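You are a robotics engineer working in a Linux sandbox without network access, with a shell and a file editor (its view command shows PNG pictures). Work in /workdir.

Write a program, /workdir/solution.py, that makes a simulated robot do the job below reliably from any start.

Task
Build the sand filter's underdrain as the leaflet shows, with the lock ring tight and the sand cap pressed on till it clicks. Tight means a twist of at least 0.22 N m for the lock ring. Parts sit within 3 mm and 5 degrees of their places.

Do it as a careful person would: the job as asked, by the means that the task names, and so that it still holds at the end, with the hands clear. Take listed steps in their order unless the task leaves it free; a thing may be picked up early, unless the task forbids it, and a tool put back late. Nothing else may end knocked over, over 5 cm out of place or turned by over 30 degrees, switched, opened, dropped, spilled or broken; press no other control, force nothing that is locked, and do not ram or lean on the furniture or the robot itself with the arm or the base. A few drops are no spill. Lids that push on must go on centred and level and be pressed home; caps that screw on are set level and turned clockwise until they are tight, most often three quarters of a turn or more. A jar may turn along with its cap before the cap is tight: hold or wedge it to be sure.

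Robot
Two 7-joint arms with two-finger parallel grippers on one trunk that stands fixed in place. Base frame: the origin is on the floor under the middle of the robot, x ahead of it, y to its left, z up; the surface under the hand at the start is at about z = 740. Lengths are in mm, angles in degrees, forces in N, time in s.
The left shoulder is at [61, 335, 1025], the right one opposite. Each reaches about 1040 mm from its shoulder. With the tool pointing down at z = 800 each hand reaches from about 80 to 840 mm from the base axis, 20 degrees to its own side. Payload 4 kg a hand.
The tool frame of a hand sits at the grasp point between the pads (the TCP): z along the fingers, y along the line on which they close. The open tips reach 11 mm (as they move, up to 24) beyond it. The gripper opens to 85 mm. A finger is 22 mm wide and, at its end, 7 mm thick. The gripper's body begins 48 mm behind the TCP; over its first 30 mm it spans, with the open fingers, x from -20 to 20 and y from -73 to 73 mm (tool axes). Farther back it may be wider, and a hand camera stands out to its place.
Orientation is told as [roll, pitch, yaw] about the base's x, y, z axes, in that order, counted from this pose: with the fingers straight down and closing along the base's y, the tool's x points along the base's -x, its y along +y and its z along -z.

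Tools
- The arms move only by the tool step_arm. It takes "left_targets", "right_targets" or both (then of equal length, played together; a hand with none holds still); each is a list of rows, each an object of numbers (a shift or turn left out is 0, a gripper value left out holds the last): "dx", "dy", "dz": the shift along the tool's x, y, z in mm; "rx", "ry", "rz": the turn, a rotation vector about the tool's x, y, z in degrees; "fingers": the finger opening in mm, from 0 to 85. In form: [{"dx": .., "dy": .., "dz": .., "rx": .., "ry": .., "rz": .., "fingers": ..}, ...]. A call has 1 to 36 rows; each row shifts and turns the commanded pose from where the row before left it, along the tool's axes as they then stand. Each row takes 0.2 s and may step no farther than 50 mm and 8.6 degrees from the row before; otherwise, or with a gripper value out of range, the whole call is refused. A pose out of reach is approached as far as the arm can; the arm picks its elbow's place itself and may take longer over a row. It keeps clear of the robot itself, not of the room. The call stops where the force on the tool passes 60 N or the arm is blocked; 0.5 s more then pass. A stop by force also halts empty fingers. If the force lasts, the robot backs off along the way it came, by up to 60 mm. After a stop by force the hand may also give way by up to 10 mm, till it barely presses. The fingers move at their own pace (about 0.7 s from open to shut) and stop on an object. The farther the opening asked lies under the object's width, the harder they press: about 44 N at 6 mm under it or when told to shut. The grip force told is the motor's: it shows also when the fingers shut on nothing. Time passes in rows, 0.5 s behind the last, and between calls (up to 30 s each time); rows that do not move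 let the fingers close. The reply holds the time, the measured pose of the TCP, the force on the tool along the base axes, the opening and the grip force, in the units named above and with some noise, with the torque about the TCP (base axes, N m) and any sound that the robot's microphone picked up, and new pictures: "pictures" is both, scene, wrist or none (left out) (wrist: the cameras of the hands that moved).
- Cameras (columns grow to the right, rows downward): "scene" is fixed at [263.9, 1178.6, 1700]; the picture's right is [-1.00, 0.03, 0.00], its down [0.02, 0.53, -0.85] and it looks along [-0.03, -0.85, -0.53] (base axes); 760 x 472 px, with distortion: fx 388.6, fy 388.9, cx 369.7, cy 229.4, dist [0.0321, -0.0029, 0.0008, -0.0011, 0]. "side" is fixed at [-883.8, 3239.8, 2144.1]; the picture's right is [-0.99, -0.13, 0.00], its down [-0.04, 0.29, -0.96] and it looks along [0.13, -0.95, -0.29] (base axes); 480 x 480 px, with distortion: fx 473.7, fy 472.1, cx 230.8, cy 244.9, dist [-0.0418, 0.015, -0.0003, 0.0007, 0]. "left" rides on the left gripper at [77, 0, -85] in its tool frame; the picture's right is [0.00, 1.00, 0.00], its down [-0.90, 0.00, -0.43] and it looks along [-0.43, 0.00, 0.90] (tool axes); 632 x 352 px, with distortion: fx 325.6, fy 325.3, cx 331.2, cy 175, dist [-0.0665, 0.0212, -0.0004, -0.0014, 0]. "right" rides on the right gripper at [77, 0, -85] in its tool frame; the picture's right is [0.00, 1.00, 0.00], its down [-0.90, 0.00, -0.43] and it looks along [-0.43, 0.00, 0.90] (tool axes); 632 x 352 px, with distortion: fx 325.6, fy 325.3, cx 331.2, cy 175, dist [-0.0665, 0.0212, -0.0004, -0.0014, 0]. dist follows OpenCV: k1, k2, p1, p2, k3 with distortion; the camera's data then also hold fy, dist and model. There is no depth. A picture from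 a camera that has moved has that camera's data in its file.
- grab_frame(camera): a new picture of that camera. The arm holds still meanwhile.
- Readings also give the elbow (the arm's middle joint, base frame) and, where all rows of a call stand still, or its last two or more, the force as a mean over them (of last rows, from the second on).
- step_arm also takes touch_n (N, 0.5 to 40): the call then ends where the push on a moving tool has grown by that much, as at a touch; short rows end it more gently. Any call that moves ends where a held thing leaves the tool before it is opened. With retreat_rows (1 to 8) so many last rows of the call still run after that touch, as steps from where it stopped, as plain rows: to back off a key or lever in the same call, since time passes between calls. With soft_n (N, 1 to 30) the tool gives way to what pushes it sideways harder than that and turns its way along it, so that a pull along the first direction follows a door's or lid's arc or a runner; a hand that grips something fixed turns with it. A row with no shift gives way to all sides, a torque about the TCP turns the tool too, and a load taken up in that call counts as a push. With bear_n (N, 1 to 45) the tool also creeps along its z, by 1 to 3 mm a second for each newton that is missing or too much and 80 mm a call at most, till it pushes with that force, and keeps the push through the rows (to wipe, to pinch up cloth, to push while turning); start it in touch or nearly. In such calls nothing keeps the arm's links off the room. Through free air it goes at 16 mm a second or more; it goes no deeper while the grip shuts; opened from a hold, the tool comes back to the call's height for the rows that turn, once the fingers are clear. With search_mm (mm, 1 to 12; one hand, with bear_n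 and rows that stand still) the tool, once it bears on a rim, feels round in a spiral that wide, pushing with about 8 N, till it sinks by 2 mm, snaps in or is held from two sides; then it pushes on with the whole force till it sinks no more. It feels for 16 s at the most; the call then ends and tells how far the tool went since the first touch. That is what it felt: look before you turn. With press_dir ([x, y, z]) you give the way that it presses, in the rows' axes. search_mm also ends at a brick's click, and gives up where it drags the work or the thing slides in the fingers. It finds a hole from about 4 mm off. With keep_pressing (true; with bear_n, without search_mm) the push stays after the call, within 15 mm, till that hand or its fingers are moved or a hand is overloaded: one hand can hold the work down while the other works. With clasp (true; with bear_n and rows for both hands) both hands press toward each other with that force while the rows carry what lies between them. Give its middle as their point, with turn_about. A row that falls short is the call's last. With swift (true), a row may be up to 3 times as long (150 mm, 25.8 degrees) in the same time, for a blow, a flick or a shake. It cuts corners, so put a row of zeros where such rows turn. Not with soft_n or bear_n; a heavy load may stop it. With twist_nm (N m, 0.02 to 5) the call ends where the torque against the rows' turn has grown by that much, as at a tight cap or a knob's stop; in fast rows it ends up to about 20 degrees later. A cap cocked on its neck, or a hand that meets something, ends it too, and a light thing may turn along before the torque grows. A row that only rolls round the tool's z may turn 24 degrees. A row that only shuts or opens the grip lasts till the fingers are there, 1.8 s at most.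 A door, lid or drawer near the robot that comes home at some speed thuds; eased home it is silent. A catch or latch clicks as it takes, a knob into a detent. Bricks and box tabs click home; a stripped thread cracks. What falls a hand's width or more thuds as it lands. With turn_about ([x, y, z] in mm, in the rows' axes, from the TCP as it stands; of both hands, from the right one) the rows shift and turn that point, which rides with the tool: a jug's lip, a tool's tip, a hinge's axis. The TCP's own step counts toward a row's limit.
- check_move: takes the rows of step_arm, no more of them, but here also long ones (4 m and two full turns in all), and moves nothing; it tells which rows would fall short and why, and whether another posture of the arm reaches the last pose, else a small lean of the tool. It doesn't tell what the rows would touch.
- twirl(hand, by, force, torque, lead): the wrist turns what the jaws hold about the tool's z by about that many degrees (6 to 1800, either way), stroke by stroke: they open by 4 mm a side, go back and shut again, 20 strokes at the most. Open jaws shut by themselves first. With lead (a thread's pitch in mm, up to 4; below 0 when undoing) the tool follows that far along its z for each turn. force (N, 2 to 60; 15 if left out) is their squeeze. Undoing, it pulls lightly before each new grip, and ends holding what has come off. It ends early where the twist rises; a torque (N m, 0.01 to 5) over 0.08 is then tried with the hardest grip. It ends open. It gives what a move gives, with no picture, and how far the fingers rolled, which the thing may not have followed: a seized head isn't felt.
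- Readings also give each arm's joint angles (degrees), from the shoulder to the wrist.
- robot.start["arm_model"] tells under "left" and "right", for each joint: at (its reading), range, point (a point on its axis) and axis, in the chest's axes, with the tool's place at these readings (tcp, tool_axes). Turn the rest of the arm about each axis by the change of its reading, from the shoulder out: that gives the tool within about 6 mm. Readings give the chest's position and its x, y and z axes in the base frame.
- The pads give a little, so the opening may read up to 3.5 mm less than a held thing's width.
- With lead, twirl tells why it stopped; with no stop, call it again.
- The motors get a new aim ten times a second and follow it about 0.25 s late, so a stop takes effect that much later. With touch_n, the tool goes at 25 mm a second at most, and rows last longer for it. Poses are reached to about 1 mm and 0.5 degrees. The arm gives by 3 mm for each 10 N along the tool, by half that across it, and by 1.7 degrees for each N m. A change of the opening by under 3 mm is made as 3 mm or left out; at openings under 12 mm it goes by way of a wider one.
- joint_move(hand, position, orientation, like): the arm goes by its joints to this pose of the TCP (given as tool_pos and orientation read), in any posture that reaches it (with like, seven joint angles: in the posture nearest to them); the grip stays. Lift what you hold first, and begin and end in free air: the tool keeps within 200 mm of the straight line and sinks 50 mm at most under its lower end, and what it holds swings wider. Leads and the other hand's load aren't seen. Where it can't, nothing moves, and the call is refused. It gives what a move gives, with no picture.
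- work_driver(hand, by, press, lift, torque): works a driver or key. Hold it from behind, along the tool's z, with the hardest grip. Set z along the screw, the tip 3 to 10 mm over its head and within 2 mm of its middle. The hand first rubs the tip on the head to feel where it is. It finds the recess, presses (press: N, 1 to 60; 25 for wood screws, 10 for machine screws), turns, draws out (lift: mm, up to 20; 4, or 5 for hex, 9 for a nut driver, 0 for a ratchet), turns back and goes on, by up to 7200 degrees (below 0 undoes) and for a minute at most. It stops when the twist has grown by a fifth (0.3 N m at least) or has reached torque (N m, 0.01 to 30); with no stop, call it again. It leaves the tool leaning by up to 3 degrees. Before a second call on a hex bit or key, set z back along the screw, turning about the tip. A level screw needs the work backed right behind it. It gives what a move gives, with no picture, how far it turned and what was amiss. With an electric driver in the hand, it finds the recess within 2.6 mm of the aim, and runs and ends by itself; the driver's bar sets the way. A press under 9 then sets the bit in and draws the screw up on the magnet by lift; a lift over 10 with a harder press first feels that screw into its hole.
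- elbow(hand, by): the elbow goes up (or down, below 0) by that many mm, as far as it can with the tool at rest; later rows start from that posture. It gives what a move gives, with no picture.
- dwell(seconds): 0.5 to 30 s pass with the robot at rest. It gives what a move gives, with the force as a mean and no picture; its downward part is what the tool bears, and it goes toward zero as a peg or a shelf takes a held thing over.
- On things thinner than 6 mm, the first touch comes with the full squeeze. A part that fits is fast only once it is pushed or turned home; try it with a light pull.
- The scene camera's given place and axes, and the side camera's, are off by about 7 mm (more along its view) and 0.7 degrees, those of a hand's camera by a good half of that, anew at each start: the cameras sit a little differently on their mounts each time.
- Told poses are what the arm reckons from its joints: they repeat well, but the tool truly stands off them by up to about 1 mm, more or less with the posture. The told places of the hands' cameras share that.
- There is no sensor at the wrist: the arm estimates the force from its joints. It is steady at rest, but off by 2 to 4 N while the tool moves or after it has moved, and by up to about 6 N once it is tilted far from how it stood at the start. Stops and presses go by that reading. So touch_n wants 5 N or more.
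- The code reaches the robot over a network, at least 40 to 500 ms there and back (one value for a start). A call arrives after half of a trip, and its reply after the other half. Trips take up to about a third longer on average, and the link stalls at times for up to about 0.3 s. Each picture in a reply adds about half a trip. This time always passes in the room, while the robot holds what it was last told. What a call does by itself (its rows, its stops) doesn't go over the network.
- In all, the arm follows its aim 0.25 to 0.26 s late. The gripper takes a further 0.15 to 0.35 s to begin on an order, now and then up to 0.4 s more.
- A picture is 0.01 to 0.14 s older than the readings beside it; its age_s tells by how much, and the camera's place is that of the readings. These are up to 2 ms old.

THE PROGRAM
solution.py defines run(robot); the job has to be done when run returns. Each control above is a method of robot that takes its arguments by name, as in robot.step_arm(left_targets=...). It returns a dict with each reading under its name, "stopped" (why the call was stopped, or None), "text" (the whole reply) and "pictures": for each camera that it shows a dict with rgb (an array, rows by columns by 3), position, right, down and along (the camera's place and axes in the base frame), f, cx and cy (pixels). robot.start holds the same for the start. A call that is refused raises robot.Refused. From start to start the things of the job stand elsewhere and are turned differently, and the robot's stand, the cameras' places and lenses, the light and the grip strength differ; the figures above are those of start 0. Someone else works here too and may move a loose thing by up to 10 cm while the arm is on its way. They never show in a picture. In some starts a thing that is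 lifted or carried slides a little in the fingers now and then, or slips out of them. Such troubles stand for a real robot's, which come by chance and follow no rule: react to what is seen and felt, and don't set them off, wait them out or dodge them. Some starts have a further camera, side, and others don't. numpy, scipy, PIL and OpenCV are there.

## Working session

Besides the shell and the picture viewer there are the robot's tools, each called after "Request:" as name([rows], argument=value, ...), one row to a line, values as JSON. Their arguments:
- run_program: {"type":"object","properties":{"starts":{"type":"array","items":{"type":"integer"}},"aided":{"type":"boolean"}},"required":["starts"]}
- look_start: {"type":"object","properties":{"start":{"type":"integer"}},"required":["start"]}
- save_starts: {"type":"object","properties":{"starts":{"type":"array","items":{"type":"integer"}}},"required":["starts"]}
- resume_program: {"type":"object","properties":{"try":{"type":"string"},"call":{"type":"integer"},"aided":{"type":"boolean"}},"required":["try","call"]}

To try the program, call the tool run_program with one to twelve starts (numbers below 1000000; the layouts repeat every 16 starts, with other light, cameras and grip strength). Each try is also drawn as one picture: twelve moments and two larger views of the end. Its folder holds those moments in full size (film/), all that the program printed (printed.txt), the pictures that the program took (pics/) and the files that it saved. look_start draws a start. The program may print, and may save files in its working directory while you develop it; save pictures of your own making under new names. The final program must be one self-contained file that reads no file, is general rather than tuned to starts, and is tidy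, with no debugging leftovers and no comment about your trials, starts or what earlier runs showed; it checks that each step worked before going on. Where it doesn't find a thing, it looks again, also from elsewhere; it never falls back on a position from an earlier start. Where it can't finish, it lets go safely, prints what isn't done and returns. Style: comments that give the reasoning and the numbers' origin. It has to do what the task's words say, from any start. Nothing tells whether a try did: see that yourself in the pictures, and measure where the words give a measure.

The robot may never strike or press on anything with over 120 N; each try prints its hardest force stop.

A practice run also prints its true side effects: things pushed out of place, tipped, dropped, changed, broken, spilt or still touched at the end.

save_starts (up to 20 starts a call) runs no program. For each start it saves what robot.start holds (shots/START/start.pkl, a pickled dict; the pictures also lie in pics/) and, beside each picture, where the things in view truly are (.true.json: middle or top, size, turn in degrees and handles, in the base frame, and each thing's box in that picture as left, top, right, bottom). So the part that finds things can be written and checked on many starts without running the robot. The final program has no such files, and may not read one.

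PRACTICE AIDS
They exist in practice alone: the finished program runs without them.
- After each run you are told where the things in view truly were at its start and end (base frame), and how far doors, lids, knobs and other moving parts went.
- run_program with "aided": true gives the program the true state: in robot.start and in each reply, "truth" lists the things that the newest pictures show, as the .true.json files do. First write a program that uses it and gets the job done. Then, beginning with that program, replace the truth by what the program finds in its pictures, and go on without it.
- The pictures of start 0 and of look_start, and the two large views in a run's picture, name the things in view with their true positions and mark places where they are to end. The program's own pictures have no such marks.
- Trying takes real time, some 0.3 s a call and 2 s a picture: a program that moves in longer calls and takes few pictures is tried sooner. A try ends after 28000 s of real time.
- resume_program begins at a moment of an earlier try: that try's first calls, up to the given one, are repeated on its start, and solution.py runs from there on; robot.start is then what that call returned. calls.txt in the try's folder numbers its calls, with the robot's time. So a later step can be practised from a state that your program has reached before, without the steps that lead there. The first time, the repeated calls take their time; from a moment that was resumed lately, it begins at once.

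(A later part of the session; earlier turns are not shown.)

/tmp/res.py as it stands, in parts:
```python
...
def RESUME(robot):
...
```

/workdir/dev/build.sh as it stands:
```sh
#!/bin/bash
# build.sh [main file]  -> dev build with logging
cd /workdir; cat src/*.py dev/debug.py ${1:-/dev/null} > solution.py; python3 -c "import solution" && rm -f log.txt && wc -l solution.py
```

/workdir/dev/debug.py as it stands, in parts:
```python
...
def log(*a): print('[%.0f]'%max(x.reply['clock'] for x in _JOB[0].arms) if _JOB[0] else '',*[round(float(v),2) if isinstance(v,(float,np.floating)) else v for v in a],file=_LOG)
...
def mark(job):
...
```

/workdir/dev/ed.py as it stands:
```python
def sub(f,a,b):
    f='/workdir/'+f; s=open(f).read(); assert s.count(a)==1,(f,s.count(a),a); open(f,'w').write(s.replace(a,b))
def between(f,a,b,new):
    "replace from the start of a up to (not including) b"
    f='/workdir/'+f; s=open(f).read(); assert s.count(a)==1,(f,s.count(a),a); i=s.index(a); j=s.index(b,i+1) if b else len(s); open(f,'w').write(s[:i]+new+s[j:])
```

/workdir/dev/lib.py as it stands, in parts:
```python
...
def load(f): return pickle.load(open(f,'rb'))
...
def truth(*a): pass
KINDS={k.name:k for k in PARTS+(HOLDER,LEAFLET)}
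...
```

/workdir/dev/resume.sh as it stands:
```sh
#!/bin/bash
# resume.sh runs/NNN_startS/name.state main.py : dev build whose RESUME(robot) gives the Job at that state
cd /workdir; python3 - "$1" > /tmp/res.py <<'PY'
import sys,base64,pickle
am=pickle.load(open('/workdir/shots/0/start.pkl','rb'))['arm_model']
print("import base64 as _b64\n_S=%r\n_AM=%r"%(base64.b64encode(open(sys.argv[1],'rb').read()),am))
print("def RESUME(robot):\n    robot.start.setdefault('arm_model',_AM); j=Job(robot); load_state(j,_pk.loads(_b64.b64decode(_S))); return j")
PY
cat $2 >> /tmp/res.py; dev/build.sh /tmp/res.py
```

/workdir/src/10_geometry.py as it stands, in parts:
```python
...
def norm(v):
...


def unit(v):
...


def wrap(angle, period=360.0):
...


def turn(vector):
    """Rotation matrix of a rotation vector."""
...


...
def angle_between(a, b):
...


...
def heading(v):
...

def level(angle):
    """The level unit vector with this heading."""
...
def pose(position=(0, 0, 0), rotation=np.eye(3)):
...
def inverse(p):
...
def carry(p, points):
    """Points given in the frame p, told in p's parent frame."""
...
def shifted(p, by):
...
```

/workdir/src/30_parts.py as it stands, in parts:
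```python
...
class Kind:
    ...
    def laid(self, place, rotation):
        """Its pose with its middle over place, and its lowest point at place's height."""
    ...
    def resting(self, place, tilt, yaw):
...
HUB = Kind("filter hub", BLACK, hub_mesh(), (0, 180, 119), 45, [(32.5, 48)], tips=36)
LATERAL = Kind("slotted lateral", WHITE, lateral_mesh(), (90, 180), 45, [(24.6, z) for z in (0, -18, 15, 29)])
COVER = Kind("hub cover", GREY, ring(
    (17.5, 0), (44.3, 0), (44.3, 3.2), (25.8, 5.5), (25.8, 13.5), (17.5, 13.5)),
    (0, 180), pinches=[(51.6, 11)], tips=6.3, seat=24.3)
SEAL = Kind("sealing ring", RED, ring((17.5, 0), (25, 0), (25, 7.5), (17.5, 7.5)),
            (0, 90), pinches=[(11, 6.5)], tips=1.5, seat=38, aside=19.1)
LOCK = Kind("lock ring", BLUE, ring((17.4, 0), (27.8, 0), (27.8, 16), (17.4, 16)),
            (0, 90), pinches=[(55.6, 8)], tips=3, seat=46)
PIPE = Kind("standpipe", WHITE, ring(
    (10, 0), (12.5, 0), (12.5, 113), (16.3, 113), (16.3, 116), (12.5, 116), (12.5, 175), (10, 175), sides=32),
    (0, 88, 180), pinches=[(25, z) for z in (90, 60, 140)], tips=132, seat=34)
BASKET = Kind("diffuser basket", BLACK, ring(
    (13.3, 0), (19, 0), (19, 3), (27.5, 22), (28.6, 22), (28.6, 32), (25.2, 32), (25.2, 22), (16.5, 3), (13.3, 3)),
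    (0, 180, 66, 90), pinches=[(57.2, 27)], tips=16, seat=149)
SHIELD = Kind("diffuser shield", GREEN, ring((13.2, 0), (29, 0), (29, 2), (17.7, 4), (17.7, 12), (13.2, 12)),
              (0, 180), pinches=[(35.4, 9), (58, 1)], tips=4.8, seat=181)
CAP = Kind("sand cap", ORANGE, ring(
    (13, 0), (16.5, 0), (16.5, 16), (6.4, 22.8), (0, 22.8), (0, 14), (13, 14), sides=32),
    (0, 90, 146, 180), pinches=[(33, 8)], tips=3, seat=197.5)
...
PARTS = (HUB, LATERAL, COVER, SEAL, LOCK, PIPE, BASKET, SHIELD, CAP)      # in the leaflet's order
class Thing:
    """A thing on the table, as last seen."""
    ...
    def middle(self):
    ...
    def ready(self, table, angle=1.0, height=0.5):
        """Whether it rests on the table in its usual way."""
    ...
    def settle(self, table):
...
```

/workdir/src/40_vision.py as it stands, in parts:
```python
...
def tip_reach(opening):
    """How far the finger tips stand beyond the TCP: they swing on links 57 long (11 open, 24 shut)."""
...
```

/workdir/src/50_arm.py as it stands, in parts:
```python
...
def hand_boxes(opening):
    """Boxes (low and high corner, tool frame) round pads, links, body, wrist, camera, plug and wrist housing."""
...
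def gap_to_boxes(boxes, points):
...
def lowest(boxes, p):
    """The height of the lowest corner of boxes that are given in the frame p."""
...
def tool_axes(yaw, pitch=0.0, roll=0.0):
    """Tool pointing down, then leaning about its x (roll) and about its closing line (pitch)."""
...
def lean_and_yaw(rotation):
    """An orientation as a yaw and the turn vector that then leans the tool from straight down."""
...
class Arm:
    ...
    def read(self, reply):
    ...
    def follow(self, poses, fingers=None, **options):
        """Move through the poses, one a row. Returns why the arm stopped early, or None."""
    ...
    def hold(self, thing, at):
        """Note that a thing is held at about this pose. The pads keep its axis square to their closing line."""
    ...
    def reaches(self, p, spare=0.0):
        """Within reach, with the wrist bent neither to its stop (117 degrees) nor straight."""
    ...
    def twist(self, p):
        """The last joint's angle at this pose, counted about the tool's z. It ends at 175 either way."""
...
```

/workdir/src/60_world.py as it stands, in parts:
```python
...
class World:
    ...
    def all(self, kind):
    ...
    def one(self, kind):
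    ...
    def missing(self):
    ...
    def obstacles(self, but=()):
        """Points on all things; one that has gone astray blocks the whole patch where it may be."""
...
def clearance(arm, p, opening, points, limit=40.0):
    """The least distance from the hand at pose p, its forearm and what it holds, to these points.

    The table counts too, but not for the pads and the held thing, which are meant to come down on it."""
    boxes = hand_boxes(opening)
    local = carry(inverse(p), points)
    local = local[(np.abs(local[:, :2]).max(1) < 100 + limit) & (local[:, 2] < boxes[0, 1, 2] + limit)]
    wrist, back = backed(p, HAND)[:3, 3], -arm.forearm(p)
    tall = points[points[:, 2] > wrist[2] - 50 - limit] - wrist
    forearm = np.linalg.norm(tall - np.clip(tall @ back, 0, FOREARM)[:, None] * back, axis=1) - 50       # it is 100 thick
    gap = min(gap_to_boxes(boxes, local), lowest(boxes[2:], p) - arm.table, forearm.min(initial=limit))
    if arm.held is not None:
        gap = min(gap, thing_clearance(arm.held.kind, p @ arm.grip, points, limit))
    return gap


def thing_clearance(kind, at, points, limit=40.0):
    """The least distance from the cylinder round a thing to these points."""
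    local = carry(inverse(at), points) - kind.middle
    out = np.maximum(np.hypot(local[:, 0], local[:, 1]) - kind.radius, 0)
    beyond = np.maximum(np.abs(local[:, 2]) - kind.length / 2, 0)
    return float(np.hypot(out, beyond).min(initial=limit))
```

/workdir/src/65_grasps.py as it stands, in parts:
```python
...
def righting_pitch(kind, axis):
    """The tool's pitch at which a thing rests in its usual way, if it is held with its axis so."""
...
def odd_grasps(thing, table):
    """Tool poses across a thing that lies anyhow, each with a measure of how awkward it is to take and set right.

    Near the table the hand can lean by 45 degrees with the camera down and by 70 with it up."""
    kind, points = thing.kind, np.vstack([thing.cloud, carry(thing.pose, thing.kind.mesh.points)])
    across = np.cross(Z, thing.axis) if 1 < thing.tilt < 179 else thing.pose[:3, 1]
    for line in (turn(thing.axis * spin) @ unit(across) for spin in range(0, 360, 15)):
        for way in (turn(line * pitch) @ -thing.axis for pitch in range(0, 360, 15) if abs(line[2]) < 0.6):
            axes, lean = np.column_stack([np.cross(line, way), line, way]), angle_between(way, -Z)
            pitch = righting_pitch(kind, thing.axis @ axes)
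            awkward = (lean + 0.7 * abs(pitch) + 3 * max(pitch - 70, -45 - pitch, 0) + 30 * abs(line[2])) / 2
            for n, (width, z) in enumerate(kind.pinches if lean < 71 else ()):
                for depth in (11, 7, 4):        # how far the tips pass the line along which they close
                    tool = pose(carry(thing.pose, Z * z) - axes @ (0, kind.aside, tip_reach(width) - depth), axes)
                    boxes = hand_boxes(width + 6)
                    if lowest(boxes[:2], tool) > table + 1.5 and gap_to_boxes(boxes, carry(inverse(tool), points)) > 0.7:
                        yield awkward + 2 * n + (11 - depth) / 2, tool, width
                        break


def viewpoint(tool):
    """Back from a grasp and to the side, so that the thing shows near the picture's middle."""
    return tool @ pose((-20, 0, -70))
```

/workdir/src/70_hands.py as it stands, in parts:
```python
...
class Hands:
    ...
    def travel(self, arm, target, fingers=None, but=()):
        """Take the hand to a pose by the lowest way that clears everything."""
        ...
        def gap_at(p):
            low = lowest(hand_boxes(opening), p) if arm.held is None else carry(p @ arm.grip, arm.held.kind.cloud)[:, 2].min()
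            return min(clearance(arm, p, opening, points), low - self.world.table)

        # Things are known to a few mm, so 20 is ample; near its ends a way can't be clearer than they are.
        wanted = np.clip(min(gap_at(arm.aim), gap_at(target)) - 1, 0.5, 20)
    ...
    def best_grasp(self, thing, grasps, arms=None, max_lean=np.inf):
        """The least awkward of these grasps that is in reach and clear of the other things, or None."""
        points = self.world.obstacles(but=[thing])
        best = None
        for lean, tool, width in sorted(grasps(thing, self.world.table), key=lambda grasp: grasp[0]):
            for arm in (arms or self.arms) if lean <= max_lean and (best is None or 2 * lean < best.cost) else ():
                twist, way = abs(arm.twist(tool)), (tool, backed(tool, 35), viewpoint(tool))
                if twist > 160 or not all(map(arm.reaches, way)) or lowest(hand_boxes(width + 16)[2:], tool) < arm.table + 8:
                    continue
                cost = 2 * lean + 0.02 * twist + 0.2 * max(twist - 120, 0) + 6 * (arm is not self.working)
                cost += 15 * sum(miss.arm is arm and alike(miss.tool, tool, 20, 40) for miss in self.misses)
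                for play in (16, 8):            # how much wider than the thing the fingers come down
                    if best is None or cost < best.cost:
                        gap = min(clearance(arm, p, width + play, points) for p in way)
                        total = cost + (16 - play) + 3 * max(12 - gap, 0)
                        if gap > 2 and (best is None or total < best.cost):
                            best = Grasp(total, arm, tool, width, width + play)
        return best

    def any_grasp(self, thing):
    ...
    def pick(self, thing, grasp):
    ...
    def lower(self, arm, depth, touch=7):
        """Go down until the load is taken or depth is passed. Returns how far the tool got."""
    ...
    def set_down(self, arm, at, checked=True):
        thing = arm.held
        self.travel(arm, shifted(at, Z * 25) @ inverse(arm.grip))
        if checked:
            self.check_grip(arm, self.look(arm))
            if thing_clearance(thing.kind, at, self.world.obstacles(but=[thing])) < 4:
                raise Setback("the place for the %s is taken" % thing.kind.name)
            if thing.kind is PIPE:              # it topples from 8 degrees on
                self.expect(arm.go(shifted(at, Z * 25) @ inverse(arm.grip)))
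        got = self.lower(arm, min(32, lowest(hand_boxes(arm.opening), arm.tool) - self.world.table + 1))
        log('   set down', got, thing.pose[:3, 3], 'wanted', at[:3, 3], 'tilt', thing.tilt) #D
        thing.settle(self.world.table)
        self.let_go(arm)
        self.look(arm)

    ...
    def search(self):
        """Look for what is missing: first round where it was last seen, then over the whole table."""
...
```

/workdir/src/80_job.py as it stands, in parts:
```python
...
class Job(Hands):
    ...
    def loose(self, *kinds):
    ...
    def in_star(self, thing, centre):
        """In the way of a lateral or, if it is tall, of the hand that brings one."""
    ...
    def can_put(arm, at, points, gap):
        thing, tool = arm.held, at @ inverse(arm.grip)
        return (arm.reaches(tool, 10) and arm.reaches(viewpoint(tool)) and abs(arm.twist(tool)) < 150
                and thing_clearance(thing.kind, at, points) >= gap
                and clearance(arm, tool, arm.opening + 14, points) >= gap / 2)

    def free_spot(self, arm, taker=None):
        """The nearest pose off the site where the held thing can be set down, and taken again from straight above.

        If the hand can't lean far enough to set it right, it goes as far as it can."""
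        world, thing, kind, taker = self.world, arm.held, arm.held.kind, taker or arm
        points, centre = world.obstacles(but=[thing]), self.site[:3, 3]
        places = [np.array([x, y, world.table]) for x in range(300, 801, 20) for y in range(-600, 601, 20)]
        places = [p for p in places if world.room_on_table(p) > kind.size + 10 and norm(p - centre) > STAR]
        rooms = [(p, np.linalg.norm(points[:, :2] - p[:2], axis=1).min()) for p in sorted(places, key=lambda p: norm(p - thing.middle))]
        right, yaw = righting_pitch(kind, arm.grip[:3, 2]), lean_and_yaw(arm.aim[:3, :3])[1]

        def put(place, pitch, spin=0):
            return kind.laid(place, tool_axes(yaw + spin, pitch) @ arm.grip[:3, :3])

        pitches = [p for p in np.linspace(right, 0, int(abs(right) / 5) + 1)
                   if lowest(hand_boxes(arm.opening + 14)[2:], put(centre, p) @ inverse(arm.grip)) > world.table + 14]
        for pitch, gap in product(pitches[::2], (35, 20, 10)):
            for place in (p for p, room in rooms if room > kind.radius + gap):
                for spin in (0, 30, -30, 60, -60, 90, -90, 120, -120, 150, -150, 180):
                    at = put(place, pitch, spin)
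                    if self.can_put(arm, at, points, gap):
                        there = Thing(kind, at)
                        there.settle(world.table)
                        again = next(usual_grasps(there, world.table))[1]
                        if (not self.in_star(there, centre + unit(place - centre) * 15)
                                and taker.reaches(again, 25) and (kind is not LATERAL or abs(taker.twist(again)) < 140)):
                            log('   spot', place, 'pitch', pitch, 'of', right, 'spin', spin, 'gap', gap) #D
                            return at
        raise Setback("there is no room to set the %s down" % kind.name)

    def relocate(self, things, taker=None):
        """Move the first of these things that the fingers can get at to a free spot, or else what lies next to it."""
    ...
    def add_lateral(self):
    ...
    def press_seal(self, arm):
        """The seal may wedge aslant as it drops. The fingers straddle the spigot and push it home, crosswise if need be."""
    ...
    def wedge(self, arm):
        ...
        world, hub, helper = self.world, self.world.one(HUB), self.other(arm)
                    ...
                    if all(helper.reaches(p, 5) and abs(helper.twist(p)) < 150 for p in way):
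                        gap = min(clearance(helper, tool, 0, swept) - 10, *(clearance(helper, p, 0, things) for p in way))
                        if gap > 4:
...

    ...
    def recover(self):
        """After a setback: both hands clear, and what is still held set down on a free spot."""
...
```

```bash
cd /workdir && export OMP_NUM_THREADS=1 OPENBLAS_NUM_THREADS=1
grep STATE runs/025_start1/log.txt | tr '\n' ' '; cat > dev/t_odd.py <<'E'
exec(open('/workdir/dev/lib.py').read())
class R:
    class Refused(Exception): pass
def job(state):
    s=load(state); r=R(); r.start=load('/workdir/shots/1/start.pkl'); j=Job(r); w=j.world; w.table,w.border=s['table'],s['border']
    for n,d in s['things']: t=Thing(KINDS[n],None); t.__dict__.update(d); w.things.append(t)
    for a,(m,t,aim,g,h) in zip(j.arms,s['arms']): a.mount,a.table,a.aim=m,t,aim
    j.__dict__.update(s['extra']); return j
if __name__=='__main__':
  j=job('/workdir/runs/025_start1/s15.state'); w=j.world; hub=w.one(HUB)
  for t in w.things: print(t.kind.name,t.middle,t.ready(w.table),t.built_in)
  rng=np.random.default_rng(0)
  for kind,tilt,up in ((PIPE,88,0),(PIPE,80,10),(CAP,90,0),(CAP,146,0),(CAP,180,0),(SHIELD,180,0),(SHIELD,30,0),(BASKET,66,0),(BASKET,180,0),(LOCK,90,0),(SEAL,30,0),(SEAL,60,0),(COVER,20,0),(LATERAL,180,0),(LATERAL,70,0),(HUB,119,0)):
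    t=w.one(kind); old=t.pose
    for rep in range(3):
        while True:
            pl=np.array([rng.uniform(430,750),rng.uniform(-350,350),w.table+up]); t.pose=kind.resting(pl,tilt,rng.uniform(0,360))
            if thing_clearance(kind,t.pose,w.obstacles(but=[t]))>8: break
        t0=time.time(); g=j.any_grasp(t); t1=time.time()
        if not g: print(kind.name,tilt,pl,'NO GRASP',round(t1-t0,1)); continue
        a=g.arm; a.tool=a.aim=g.tool; a.opening=g.width; a.hold(t,t.pose)
        try:
            at=j.free_spot(a); tool=at@inverse(a.grip)
            print(kind.name,tilt,pl[:2].round(),a.side,'cost %.0f w %.0f lean %.0f (cam z %.1f) -> lean %.0f (%.1f) tilt %.0f dist %.0f twist %.0f %.0f  %.1fs %.1fs'%(g.cost,g.width,angle_between(g.tool[:3,2],-Z),g.tool[2,0],angle_between(tool[:3,2],-Z),tool[2,0],angle_between(at[:3,2],Z),norm(at[:2,3]-pl[:2]),a.twist(g.tool),a.twist(tool),t1-t0,time.time()-t1))
        except Setback as e: print(kind.name,tilt,e,time.time()-t1)
        a.held=None
    t.pose=old
E
python3 dev/t_odd.py
```

```text
[130] STATE s00 calls 54 [155] STATE s01 calls 66 [173] STATE s02 calls 78 [195] STATE s03 calls 95 [218] STATE s04 calls 112 [242] STATE s05 calls 129 [264] STATE s06 calls 146 [287] STATE s07 calls 163 [307] STATE s08 calls 175 [332] STATE s09 calls 189 [348] STATE s10 calls 201 [367] STATE s11 calls 215 [385] STATE s12 calls 227 [402] STATE s13 calls 234 [408] STATE s14 calls 239 [432] STATE s15 calls 254 [456] STATE s16 calls 270 [484] STATE s17 calls 289 [519] STATE s18 calls 313 [665] STATE s19 calls 407 [688] STATE s20 calls 422 [705] STATE s21 calls 435 [726] STATE s22 calls 451 [748] STATE s23 calls 467 [767] STATE s24 calls 483 [775] STATE s25 calls 489 [786] STATE s26 calls 495 sand cap [ 487.89 -253.78  750.84] True False
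pipe holder [ 729.63 -335.78  752.44] True False
diffuser shield [479.77 239.85 745.44] True False
filter hub [580.65   7.71 772.06] False True
diffuser basket [ 766.54 -215.41  755.44] True False
hub cover [ 467.95 -155.88  746.19] True False
slotted lateral [567.67 -75.27 753.98] True True
slotted lateral [512.78 -41.79 754.06] False True
slotted lateral [497.64  20.69 754.14] False True
slotted lateral [630.15 -60.13 753.94] True True
slotted lateral [648.49  57.25 754.06] False True
slotted lateral [531.12  75.58 754.18] False True
slotted lateral [593.6   90.72 754.14] False True
slotted lateral [663.63  -5.24 753.98] True True
standpipe [ 827.45 -141.63  826.94] True False
sealing ring [ 521.4  -384.9   743.19] True False
lock ring [ 655.66 -509.45  747.44] True False
leaflet [984.5  -25.   870.94] True False
standpipe 88 [ 634. -161.] right cost 89 w 25 lean 13 (cam z -0.2) -> lean 75 (1.0) tilt 0 dist 47 twist 2 -149  0.1s 0.3s
standpipe 88 [729. 221.] left cost 131 w 25 lean 2 (cam z 0.0) -> lean 90 (1.0) tilt 0 dist 36 twist -11 131  0.1s 0.4s
standpipe 88 [585. 273.] left cost 80 w 25 lean 28 (cam z -0.5) -> lean 60 (0.9) tilt 0 dist 9 twist 12 146  0.1s 0.3s
standpipe 80 [ 715. -191.] right cost 78 w 25 lean 20 (cam z -0.3) -> lean 60 (0.9) tilt 0 dist 36 twist 120 121  0.3s 0.3s
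standpipe 80 [457. 233.] left cost 73 w 25 lean 20 (cam z -0.3) -> lean 60 (0.9) tilt 0 dist 103 twist 36 143  0.3s 0.3s
standpipe 80 [ 538. -245.] right cost 74 w 25 lean 20 (cam z -0.3) -> lean 60 (0.9) tilt 0 dist 23 twist -99 -143  0.3s 0.3s
sand cap 90 [ 685. -189.] right cost 129 w 33 lean 0 (cam z -0.0) -> lean 55 (0.8) tilt 35 dist 26 twist -6 -140  0.0s 4.5s
sand cap 90 [ 559. -211.] right cost 78 w 33 lean 30 (cam z -0.5) -> lean 50 (0.8) tilt 10 dist 11 twist -13 -147  0.0s 4.5s
sand cap 90 [ 616. -141.] right cost 96 w 33 lean 30 (cam z -0.5) -> lean 50 (0.8) tilt 10 dist 32 twist 70 -134  0.1s 4.8s
sand cap 146 [494. 309.] left cost 230 w 33 lean 41 (cam z -0.7) -> lean 60 (0.9) tilt 45 dist 49 twist -4 149  0.1s 4.9s
sand cap 146 [464.  90.] left cost 299 w 33 lean 28 (cam z -0.4) -> lean 60 (0.9) tilt 60 dist 155 twist -2 147  0.2s 4.9s
sand cap 146 [571. 318.] left cost 230 w 33 lean 41 (cam z -0.7) -> lean 60 (0.9) tilt 45 dist 13 twist -0 147  0.1s 4.7s
sand cap 180 [563. 164.] left cost 345 w 33 lean 45 (cam z -0.7) -> lean 60 (0.9) tilt 75 dist 47 twist -28 147  0.4s 4.8s
sand cap 180 [ 728. -270.] right cost 369 w 33 lean 45 (cam z -0.7) -> lean 60 (0.9) tilt 75 dist 56 twist 61 136  0.3s 5.3s
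sand cap 180 [727. 328.] left cost 345 w 33 lean 45 (cam z -0.7) -> lean 60 (0.9) tilt 75 dist 9 twist 7 125  0.2s 5.1s
diffuser shield 180 [706. 337.] left cost 393 w 58 lean 30 (cam z -0.5) -> lean 65 (0.9) tilt 85 dist 12 twist 57 135  0.2s 3.9s
diffuser shield 180 [478. 331.] left cost 392 w 58 lean 30 (cam z -0.5) -> lean 65 (0.9) tilt 85 dist 73 twist -1 -150  0.2s 3.9s
diffuser shield 180 [687. 296.] left cost 393 w 58 lean 30 (cam z -0.5) -> lean 65 (0.9) tilt 85 dist 9 twist -52 -143  0.1s 3.6s
diffuser shield 30 [443. 162.] right cost 31 w 58 lean 0 (cam z 0.0) -> lean 30 (-0.5) tilt 0 dist 4 twist 11 52  0.2s 5.7s
diffuser shield 30 [439. 153.] left cost 32 w 58 lean 0 (cam z 0.0) -> lean 30 (0.5) tilt 0 dist 27 twist -32 148  0.2s 0.4s
diffuser shield 30 [451. 239.] right cost 32 w 58 lean 0 (cam z 0.0) -> lean 30 (0.5) tilt 0 dist 11 twist 32 82  0.2s 4.5s
diffuser basket 66 [ 610. -169.] right cost 55 w 57 lean 6 (cam z -0.1) -> lean 60 (0.9) tilt 0 dist 15 twist -63 -144  0.1s 0.4s
diffuser basket 66 [ 714. -192.] right cost 77 w 57 lean 15 (cam z -0.1) -> lean 60 (0.9) tilt 0 dist 13 twist -13 -139  0.1s 0.4s
diffuser basket 66 [562. 223.] left cost 56 w 57 lean 6 (cam z -0.1) -> lean 60 (0.9) tilt 0 dist 18 twist 111 144  0.1s 0.4s
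diffuser basket 180 [736.9  -91.42 739.44] NO GRASP 0.1
diffuser basket 180 [620. 244.] left cost 544 w 57 lean 0 (cam z 0.0) -> lean 45 (-0.7) tilt 135 dist 8 twist -2 -45  0.1s 0.4s
diffuser basket 180 [560. 287.] left cost 544 w 57 lean 0 (cam z 0.0) -> lean 45 (-0.7) tilt 135 dist 24 twist -6 -34  0.2s 0.5s
lock ring 90 [693. -59.] left cost 302 w 56 lean 33 (cam z 0.5) -> lean 60 (0.9) tilt 60 dist 226 twist 61 131  0.4s 0.9s
lock ring 90 [433. -94.] right cost 93 w 56 lean 33 (cam z -0.5) -> lean 55 (0.8) tilt 5 dist 170 twist 17 -141  0.2s 3.7s
lock ring 90 [ 639. -158.] right cost 83 w 56 lean 45 (cam z -0.7) -> lean 45 (0.7) tilt 0 dist 22 twist 45 -130  0.1s 4.6s
sealing ring 30 [586. 334.] left cost 29 w 11 lean 0 (cam z 0.0) -> lean 30 (0.5) tilt 0 dist 9 twist 81 127  0.1s 0.4s
sealing ring 30 [ 529. -161.] right cost 47 w 11 lean 0 (cam z 0.0) -> lean 30 (-0.5) tilt 0 dist 64 twist -112 -53  0.3s 0.4s
sealing ring 30 [ 748. -129.] right cost 28 w 11 lean 0 (cam z 0.0) -> lean 30 (0.5) tilt 0 dist 30 twist -48 85  0.1s 0.5s
sealing ring 60 [712. 219.] left cost 59 w 11 lean 30 (cam z -0.5) -> lean 30 (0.5) tilt 0 dist 8 twist 77 107  0.1s 0.4s
sealing ring 60 [737. 298.] left cost 63 w 11 lean 30 (cam z 0.5) -> lean 30 (-0.5) tilt 0 dist 4 twist -115 -66  0.1s 0.4s
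sealing ring 60 [ 705.42 -177.    739.44] NO GRASP 0.1
hub cover 20 [557. 287.] left cost 29 w 52 lean 5 (cam z 0.1) -> lean 15 (-0.3) tilt 0 dist 27 twist -33 -19  0.3s 0.4s
hub cover 20 [ 615. -214.] right cost 29 w 52 lean 5 (cam z 0.1) -> lean 15 (-0.3) tilt 0 dist 8 twist 3 2  0.3s 0.4s
hub cover 20 [ 597. -288.] right cost 29 w 52 lean 5 (cam z -0.1) -> lean 15 (0.3) tilt 0 dist 8 twist 10 25  0.3s 0.4s
slotted lateral 180 [ 613. -346.] left cost 89 w 25 lean 60 (cam z 0.9) -> lean 30 (-0.5) tilt 90 dist 536 twist 114 71  1.2s 1.6s
slotted lateral 180 [743.  63.] left cost 89 w 25 lean 60 (cam z -0.9) -> lean 30 (0.5) tilt 90 dist 100 twist -42 93  1.2s 0.6s
slotted lateral 180 [ 662. -289.] left cost 89 w 25 lean 60 (cam z -0.9) -> lean 30 (0.5) tilt 90 dist 452 twist 22 95  1.1s 1.2s
slotted lateral 70 [675. 291.] left cost 23 w 25 lean 5 (cam z 0.1) -> lean 15 (-0.3) tilt 90 dist 10 twist -55 -41  0.3s 0.3s
slotted lateral 70 [ 454. -301.] right cost 31 w 25 lean 5 (cam z 0.1) -> lean 15 (-0.3) tilt 90 dist 108 twist 62 80  0.4s 0.4s
slotted lateral 70 [489. 324.] left cost 23 w 25 lean 5 (cam z 0.1) -> lean 15 (-0.3) tilt 90 dist 18 twist 82 27  0.3s 0.4s
filter hub 119 [584. 219.] left cost 118 w 32 lean 44 (cam z -0.7) -> lean 75 (1.0) tilt 0 dist 54 twist 27 150  0.2s 2.0s
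filter hub 119 [640. 290.] left cost 187 w 32 lean 41 (cam z -0.5) -> lean 75 (1.0) tilt 15 dist 1 twist -7 141  0.2s 0.3s
filter hub 119 [748. 197.] left cost 118 w 32 lean 44 (cam z -0.7) -> lean 75 (1.0) tilt 0 dist 36 twist 12 -141  0.2s 2.1s
```

```bash
cd /workdir && export OMP_NUM_THREADS=1 OPENBLAS_NUM_THREADS=1 && cat > /tmp/e2.py <<'E'
import sys; sys.path.insert(0,'/workdir/dev')
from ed import *
f='src/60_world.py'
sub(f,'''    """The least distance from the hand at pose p, its forearm and what it holds, to these points.

    The table counts too, but not for the pads and the held thing, which are meant to come down on it."""''','''    """The least distance from the hand at pose p, its forearm and what it holds, to these points."""''')
sub(f,'lowest(boxes[2:], p) - arm.table, forearm','forearm')
sub(f,'def thing_clearance(','''def headroom(arm, p, opening):
    """How far the hand behind the pads stays over the table."""
    return lowest(hand_boxes(opening)[2:], p) - arm.table


def thing_clearance(''')
f='src/70_hands.py'
sub(f,'''            low = lowest(hand_boxes(opening), p) if arm.held is None else carry(p @ arm.grip, arm.held.kind.cloud)[:, 2].min()
''','''            low = lowest(hand_boxes(opening), p)
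            if arm.held is not None:
                low = min(low, carry(p @ arm.grip, arm.held.kind.cloud)[:, 2].min())
''')
sub(f,'lowest(hand_boxes(width + 16)[2:], tool) < arm.table + 8:','headroom(arm, tool, width + 16) < 7:')
sub(f,'''        got = self.lower(arm, min(32, lowest(hand_boxes(arm.opening), arm.tool) - self.world.table + 1))
''','''        pads = lowest(hand_boxes(arm.opening)[:2], arm.tool) - self.world.table
        got = self.lower(arm, min(32, pads + 1, headroom(arm, arm.tool, arm.opening + 14) - 5))
''')
f='src/80_job.py'
sub(f,'''        pitches = [p for p in np.linspace(right, 0, int(abs(right) / 5) + 1)
                   if lowest(hand_boxes(arm.opening + 14)[2:], put(centre, p) @ inverse(arm.grip)) > world.table + 14]
        for pitch, gap in product(pitches[::2], (35, 20, 10)):''','''        pitches = [p for p in np.linspace(right, 0, int(abs(right) / 2) + 1)
                   if headroom(arm, put(centre, p) @ inverse(arm.grip), arm.opening + 14) > 7]
        for pitch, gap in product(pitches[::5], (35, 20, 10)):''')
sub(f,'''gap = min(clearance(helper, tool, 0, swept) - 10, *(clearance(helper, p, 0, things) for p in way))''','''gap = min(headroom(helper, tool, 0), clearance(helper, tool, 0, swept) - 10,
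                                  *(clearance(helper, p, 0, things) for p in way))''')
f='src/65_grasps.py'
between(f,'''    Near the table the hand can lean''','def viewpoint','''    Near the table the hand can lean by 45 degrees with the camera down and by 60 with it up."""
    kind, points = thing.kind, np.vstack([thing.cloud, carry(thing.pose, thing.kind.mesh.points)])
    across = np.cross(Z, thing.axis) if 1 < thing.tilt < 179 else thing.pose[:3, 1]
    for line in (turn(thing.axis * spin) @ unit(across) for spin in range(0, 360, 15)):
        for way in (turn(line * pitch) @ -thing.axis for pitch in np.arange(0, 360, 7.5) if abs(line[2]) < 0.6):
            axes, lean = np.column_stack([np.cross(line, way), line, way]), angle_between(way, -Z)
            pitch = righting_pitch(kind, thing.axis @ axes)
            awkward = (lean + 0.7 * abs(pitch) + 3 * max(pitch - 60, -45 - pitch, 0) + 30 * abs(line[2])) / 2
            for n, (width, z) in enumerate(kind.pinches if lean < 61 else ()):
                # Where on the pads the thing is met: off their middle, and back from their tips. The last is the lowest corner.
                for aside, depth in ((0, 11), (0, 7), (0, 4), (-7 * np.sign(axes[2, 0]), 4)):
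                    tool = pose(carry(thing.pose, Z * z) - axes @ (aside, kind.aside, tip_reach(width) - depth), axes)
                    boxes = hand_boxes(width + 6)
                    if lowest(boxes[:2], tool) > table + 1.5 and gap_to_boxes(boxes, carry(inverse(tool), points)) > 0.7:
                        yield awkward + 2 * n + (11 - depth + abs(aside)) / 2, tool, width
                        break


''')
sub('src/30_parts.py','pinches=[(57.2, 27)]','pinches=[(57.2, 27), (57.2, 24)]')
E
python3 /tmp/e2.py && python3 dev/t_odd.py | tail -48 | cut -c1-150
```

```text
standpipe 88 [ 634. -161.] right cost 104 w 25 lean 20 (cam z -0.4) -> lean 68 (0.9) tilt 0 dist 39 twist 2 134  0.3s 0.3s
standpipe 88 [729. 221.] left cost 141 w 25 lean 6 (cam z -0.1) -> lean 82 (1.0) tilt 0 dist 29 twist -10 131  0.3s 0.3s
standpipe 88 [585. 273.] left cost 80 w 25 lean 28 (cam z -0.5) -> lean 60 (0.9) tilt 0 dist 9 twist 12 146  0.3s 0.3s
standpipe 80 [ 715. -191.] right cost 78 w 25 lean 20 (cam z -0.3) -> lean 60 (0.9) tilt 0 dist 36 twist 120 121  0.5s 0.3s
standpipe 80 [457. 233.] left cost 73 w 25 lean 20 (cam z -0.3) -> lean 60 (0.9) tilt 0 dist 103 twist 36 143  0.5s 0.3s
standpipe 80 [ 538. -245.] right cost 74 w 25 lean 20 (cam z -0.3) -> lean 60 (0.9) tilt 0 dist 23 twist -99 -143  0.5s 0.3s
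sand cap 90 [ 685. -189.] right cost 139 w 33 lean 7 (cam z -0.1) -> lean 60 (0.9) tilt 22 dist 26 twist -5 -144  0.1s 0.4s
sand cap 90 [ 559. -211.] right cost 78 w 33 lean 30 (cam z -0.5) -> lean 56 (0.8) tilt 4 dist 10 twist -13 -150  0.1s 0.4s
sand cap 90 [ 616. -141.] right cost 96 w 33 lean 30 (cam z -0.5) -> lean 56 (0.8) tilt 4 dist 40 twist 70 -141  0.1s 0.4s
sand cap 146 [494. 309.] left cost 256 w 33 lean 50 (cam z -0.8) -> lean 59 (0.9) tilt 39 dist 70 twist -26 -149  0.2s 0.4s
sand cap 146 [464.  90.] left cost 329 w 33 lean 28 (cam z -0.4) -> lean 64 (0.9) tilt 56 dist 168 twist -2 144  0.5s 0.4s
sand cap 146 [571. 318.] left cost 255 w 33 lean 50 (cam z -0.8) -> lean 59 (0.9) tilt 39 dist 11 twist 6 -144  0.2s 0.4s
sand cap 180 [563. 164.] left cost 375 w 33 lean 45 (cam z -0.7) -> lean 62 (0.9) tilt 73 dist 51 twist -28 145  0.5s 0.4s
sand cap 180 [ 728. -270.] right cost 399 w 33 lean 45 (cam z -0.7) -> lean 62 (0.9) tilt 73 dist 72 twist 61 142  0.6s 0.4s
sand cap 180 [727. 328.] left cost 375 w 33 lean 45 (cam z -0.7) -> lean 62 (0.9) tilt 73 dist 13 twist 7 148  0.2s 0.4s
diffuser shield 180 [706. 337.] left cost 389 w 58 lean 45 (cam z -0.7) -> lean 64 (0.9) tilt 71 dist 12 twist -1 146  0.3s 0.4s
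diffuser shield 180 [478. 331.] left cost 389 w 58 lean 45 (cam z -0.7) -> lean 64 (0.9) tilt 71 dist 23 twist 2 -150  0.3s 0.4s
diffuser shield 180 [687. 296.] left cost 389 w 58 lean 45 (cam z -0.7) -> lean 64 (0.9) tilt 71 dist 8 twist -4 -133  0.3s 0.4s
diffuser shield 30 [443. 162.] right cost 31 w 58 lean 0 (cam z 0.0) -> lean 30 (-0.5) tilt 0 dist 4 twist 11 52  0.4s 0.4s
diffuser shield 30 [439. 153.] left cost 32 w 58 lean 0 (cam z 0.0) -> lean 30 (0.5) tilt 0 dist 27 twist -32 148  0.4s 0.4s
diffuser shield 30 [451. 239.] right cost 32 w 58 lean 0 (cam z 0.0) -> lean 30 (0.5) tilt 0 dist 11 twist 32 82  0.4s 0.4s
diffuser basket 66 [ 610. -169.] right cost 55 w 57 lean 6 (cam z -0.1) -> lean 60 (0.9) tilt 0 dist 15 twist -63 -144  0.2s 0.4s
diffuser basket 66 [ 714. -192.] right cost 77 w 57 lean 15 (cam z -0.1) -> lean 60 (0.9) tilt 0 dist 13 twist -13 -139  0.2s 0.4s
diffuser basket 66 [562. 223.] left cost 56 w 57 lean 6 (cam z -0.1) -> lean 60 (0.9) tilt 0 dist 18 twist 111 144  0.2s 0.4s
diffuser basket 180 [737. -91.] right cost 389 w 57 lean 45 (cam z -0.7) -> lean 64 (0.9) tilt 71 dist 92 twist -2 -139  0.5s 0.5s
diffuser basket 180 [620. 244.] left cost 389 w 57 lean 45 (cam z -0.7) -> lean 64 (0.9) tilt 71 dist 11 twist -3 149  0.4s 0.4s
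diffuser basket 180 [560. 287.] left cost 389 w 57 lean 45 (cam z -0.7) -> lean 64 (0.9) tilt 71 dist 21 twist 2 150  0.4s 0.4s
lock ring 90 [693. -59.] left cost 293 w 56 lean 27 (cam z 0.4) -> lean 66 (0.9) tilt 46 dist 225 twist 49 133  0.6s 0.8s
lock ring 90 [433. -94.] right cost 93 w 56 lean 33 (cam z -0.5) -> lean 58 (0.8) tilt 2 dist 181 twist 17 -141  0.2s 0.4s
lock ring 90 [ 639. -158.] right cost 81 w 56 lean 38 (cam z -0.6) -> lean 53 (0.8) tilt 0 dist 22 twist 58 -146  0.1s 0.4s
sealing ring 30 [586. 334.] left cost 29 w 11 lean 0 (cam z 0.0) -> lean 30 (0.5) tilt 0 dist 9 twist 81 127  0.3s 0.4s
sealing ring 30 [ 529. -161.] right cost 47 w 11 lean 0 (cam z 0.0) -> lean 30 (-0.5) tilt 0 dist 64 twist -112 -53  0.5s 0.4s
sealing ring 30 [ 748. -129.] right cost 28 w 11 lean 0 (cam z 0.0) -> lean 30 (0.5) tilt 0 dist 30 twist -48 85  0.3s 0.4s
sealing ring 60 [712. 219.] left cost 59 w 11 lean 30 (cam z -0.5) -> lean 30 (0.5) tilt 0 dist 8 twist 77 107  0.1s 0.4s
sealing ring 60 [737. 298.] left cost 63 w 11 lean 30 (cam z 0.5) -> lean 30 (-0.5) tilt 0 dist 4 twist -115 -66  0.1s 0.4s
sealing ring 60 [ 705. -177.] right cost 82 w 11 lean 13 (cam z 0.0) -> lean 60 (0.9) tilt 0 dist 26 twist -14 -147  0.2s 0.4s
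hub cover 20 [557. 287.] left cost 29 w 52 lean 5 (cam z 0.1) -> lean 15 (-0.3) tilt 0 dist 27 twist -33 -19  0.6s 0.3s
hub cover 20 [ 615. -214.] right cost 29 w 52 lean 5 (cam z 0.1) -> lean 15 (-0.3) tilt 0 dist 8 twist 3 2  0.6s 0.3s
hub cover 20 [ 597. -288.] right cost 29 w 52 lean 5 (cam z -0.1) -> lean 15 (0.3) tilt 0 dist 8 twist 10 25  0.6s 0.3s
slotted lateral 180 [ 613. -346.] right cost 87 w 25 lean 60 (cam z -0.9) -> lean 30 (0.5) tilt 90 dist 9 twist 21 129  2.3s 0.3s
slotted lateral 180 [743.  63.] left cost 88 w 25 lean 60 (cam z -0.9) -> lean 30 (0.5) tilt 90 dist 100 twist -42 93  2.5s 0.6s
slotted lateral 180 [ 662. -289.] right cost 87 w 25 lean 60 (cam z -0.9) -> lean 30 (0.5) tilt 90 dist 24 twist -0 136  2.3s 0.3s
slotted lateral 70 [675. 291.] left cost 23 w 25 lean 5 (cam z 0.1) -> lean 15 (-0.3) tilt 90 dist 10 twist -55 -41  0.7s 0.4s
slotted lateral 70 [ 454. -301.] right cost 31 w 25 lean 5 (cam z 0.1) -> lean 15 (-0.3) tilt 90 dist 108 twist 62 80  0.9s 0.5s
slotted lateral 70 [489. 324.] left cost 23 w 25 lean 5 (cam z 0.1) -> lean 15 (-0.3) tilt 90 dist 18 twist 82 27  0.6s 0.5s
filter hub 119 [584. 219.] left cost 137 w 32 lean 52 (cam z -0.8) -> lean 68 (0.9) tilt 0 dist 54 twist 18 147  0.6s 0.4s
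filter hub 119 [640. 290.] left cost 217 w 32 lean 41 (cam z -0.5) -> lean 82 (1.0) tilt 8 dist 5 twist -7 141  0.6s 0.4s
filter hub 119 [748. 197.] left cost 127 w 32 lean 52 (cam z -0.8) -> lean 68 (0.9) tilt 0 dist 36 twist 5 146  0.5s 0.5s
```

```bash
cd /workdir && export OMP_NUM_THREADS=1 OPENBLAS_NUM_THREADS=1 && python3 - <<'E'
import sys; sys.path.insert(0,'/workdir/dev')
from ed import *
sub('src/80_job.py','arm.reaches(viewpoint(tool)) and abs(arm.twist(tool)) < 150','arm.reaches(viewpoint(tool)) and abs(arm.twist(tool)) < 140')
E
cat > dev/drop.py <<'E'
def drop(j,thing,r,h,pitch,az=None,spin=0):
    w=j.world; hub=w.one(HUB).pose[:3,3]; thing.built_in=False
    arm=j.pick(thing,j.any_grasp(thing))
    az=heading(thing.middle-hub) if az is None else az
    yaw=lean_and_yaw(arm.aim[:3,:3])[1]
    opts=[]
    for d in range(0,360,15):
        at=thing.kind.laid(hub+level(az)*r+Z*h,tool_axes(yaw+spin+d,pitch)@arm.grip[:3,:3]); t=at@inverse(arm.grip)
        if arm.reaches(t,15) and abs(arm.twist(t))<135: opts.append((abs(wrap(d)),t))
    end=min(opts,key=lambda o:o[0])[1]
    j.travel(arm,shifted(end,level(az)*30))
    held=arm.held; arm.held=None
    arm.follow([shifted(end,level(az)*s) for s in (30,30,15,0,-15,-15,-15,-15)],fingers=arm.opening+22)
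    thing.doubt=100.; thing.settle(w.table)
def cycle(j,thing,*a,**k):
    import traceback
    w=j.world; log('=========== DROP',thing.kind.name,a,k); t0=j.left.reply['clock']; steps=[]
    try: drop(j,thing,*a,**k)
    except Exception as e: log('drop failed',traceback.format_exc()[-300:])
    setback=True; ok=False
    for i in range(10):
        try:
            if setback: j.recover()
            setback=False
            fallen=[t for t in j.loose() if not t.ready(w.table)]
            if w.missing(): steps.append('S'); j.search()
            elif fallen: steps.append('R(%s %.0f)'%(fallen[0].kind.name[-5:],fallen[0].tilt)); j.relocate(fallen)
            elif j.loose(LATERAL): steps.append('L'); j.add_lateral()
            elif thing.kind is not LATERAL and j.in_star(thing,w.one(HUB).middle): steps.append('out'); j.relocate([thing])
            else: ok=True; break
        except (Setback,j.robot.Refused) as e: log('SETBACK',e); steps.append('!'+str(e)[:40]); setback=True
        except Exception: log(traceback.format_exc()); steps.append('CRASH'); setback=True
        if steps.count('S')>4: break
    truth(thing.kind.name)
    print(thing.kind.name,a,'OK' if ok else 'FAILED',steps); log('RESULT',thing.kind.name,ok,steps); mark(j)
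    if not ok:
        for t in w.things: t.doubt=0.
        w.things[:]=[t for t in w.things if t is not thing or t.kind is LATERAL]
        if thing.kind is not LATERAL: global PARTS; PARTS=tuple(k for k in PARTS if k is not thing.kind)
        else: thing.built_in=True
    return ok
E
cat dev/drop.py > /tmp/m.py; cat >> /tmp/m.py <<'E'
def run(robot):
    j=RESUME(robot); w=j.world
    L=sorted(w.all(LATERAL),key=lambda t:-t.middle[1])
    for kind,a,k in ((LATERAL,(90,50,0),dict(spin=70,az=150)),(COVER,(75,80,0),{}),(SEAL,(80,80,0),{}),(LOCK,(95,80,0),{}),(PIPE,(260,50,20),dict(az=-100)),
                     (CAP,(230,170,45),{}),(SHIELD,(230,170,55),{}),(BASKET,(240,150,45),dict(az=80)),(LATERAL,(35,80,0),dict(spin=40,az=20))):
        t=L[0] if kind is LATERAL else w.one(kind)
        if t: cycle(j,t,*a,**k)
E
dev/resume.sh runs/025_start1/s15.state /tmp/m.py
```

```text
2280 solution.py
```

Request:
resume_program(try="025_start1", call=254, aided=true)

```text
start 1: the program ran to its end; ended at 1140 s after 368 calls; force stops 0; side effects: none; picture: runs/027_start1/film.png
truly, at the start (base frame, mm): filter hub middle [599.0, -111.0, 772.0], turned 0.0 degrees; slotted lateral middle [813.0, 182.0, 754.0], turned -10.0 degrees; slotted lateral middle [664.0, 113.0, 754.0], turned 103.0 degrees; slotted lateral middle [509.0, 61.0, 754.0], turned -156.0 degrees; slotted lateral middle [820.0, 292.0, 754.0], turned 70.0 degrees; slotted lateral middle [470.0, 361.0, 754.0], turned -101.0 degrees; slotted lateral middle [498.0, 157.0, 754.0], turned 171.0 degrees; slotted lateral middle [604.0, 259.0, 754.0], turned -88.0 degrees; slotted lateral middle [874.0, 390.0, 754.0], turned -5.0 degrees; hub cover middle [467.0, -156.0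, 747.0], turned 17.0 degrees; sealing ring middle [522.0, -385.0, 744.0], turned -27.0 degrees; standpipe middle [827.0, -141.0, 827.0], turned 112.0 degrees; diffuser basket middle [766.0, -215.0, 756.0], turned 14.0 degrees; diffuser shield middle [484.0, -36.0, 746.0], turned -62.0 degrees; lock ring middle [656.0, -510.0, 748.0], turned 2.0 degrees; sand cap middle [488.0, -254.0, 751.0], turned -91.0 degrees
truly, at the end (base frame, mm): filter hub middle [578.0, 8.0, 772.0], turned -9.0 degrees; slotted lateral middle [530.0, 77.0, 754.0], turned 124.0 degrees; slotted lateral middle [646.0, 57.0, 754.0], turned 36.0 degrees; slotted lateral middle [495.0, 21.0, 754.0], turned 171.0 degrees; slotted lateral middle [613.0, 69.0, 769.0], turned 130.0 degrees; slotted lateral middle [562.0, -75.0, 754.0], turned -103.0 degrees; slotted lateral middle [510.0, -41.0, 754.0], turned -144.0 degrees; slotted lateral middle [628.0, -60.0, 754.0], turned -53.0 degrees; slotted lateral middle [661.0, -6.0, 754.0], turned -9.0 degrees; hub cover middle [459.0, -160.0, 747.0], turned 21.0 degrees; sealing ring middle [559.0, -200.0, 744.0], turned 105.0 degrees; standpipe middle [532.0, -283.0, 827.0], turned 124.0 degrees; diffuser basket middle [620.0, -500.0, 756.0], turned -57.0 degrees; diffuser shield middle [474.0, 239.0, 746.0], turned -46.0 degrees; lock ring middle [661.0, -179.0, 748.0], turned 9.0 degrees; sand cap middle [675.0, -434.0, 751.0], turned 130.0 degrees
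slotted lateral (90, 50, 0) OK ['L', 'L']
hub cover (75, 80, 0) OK ['S', 'R(cover 21)', 'S']
sealing ring (80, 80, 0) OK ['S', 'R( ring 52)', 'S', 'R( ring 34)', 'S']
lock ring (95, 80, 0) OK ['S', 'R( ring 38)', 'S']
standpipe (260, 50, 20) OK ['S']
sand cap (230, 170, 45) OK ['S', 'R(d cap 177)', 'S', 'R(d cap 147)', 'S']
diffuser shield (230, 170, 55) OK []
diffuser basket (240, 150, 45) OK ['R(asket 180)', 'S', 'R(asket 70)', 'S']
slotted lateral (35, 80, 0) FAILED ['S', 'R(teral 76)', "!the slotted lateral isn't between the fi", 'R(teral 74)', "!the slotted lateral isn't where it was", 'S', 'R(teral 122)', "!the slotted lateral isn't where it was", 'S', 'R(teral 73)', "!the slotted lateral isn't where it was", 'S', 'R(teral 75)', "!the slotted lateral isn't where it was", 'S']
```

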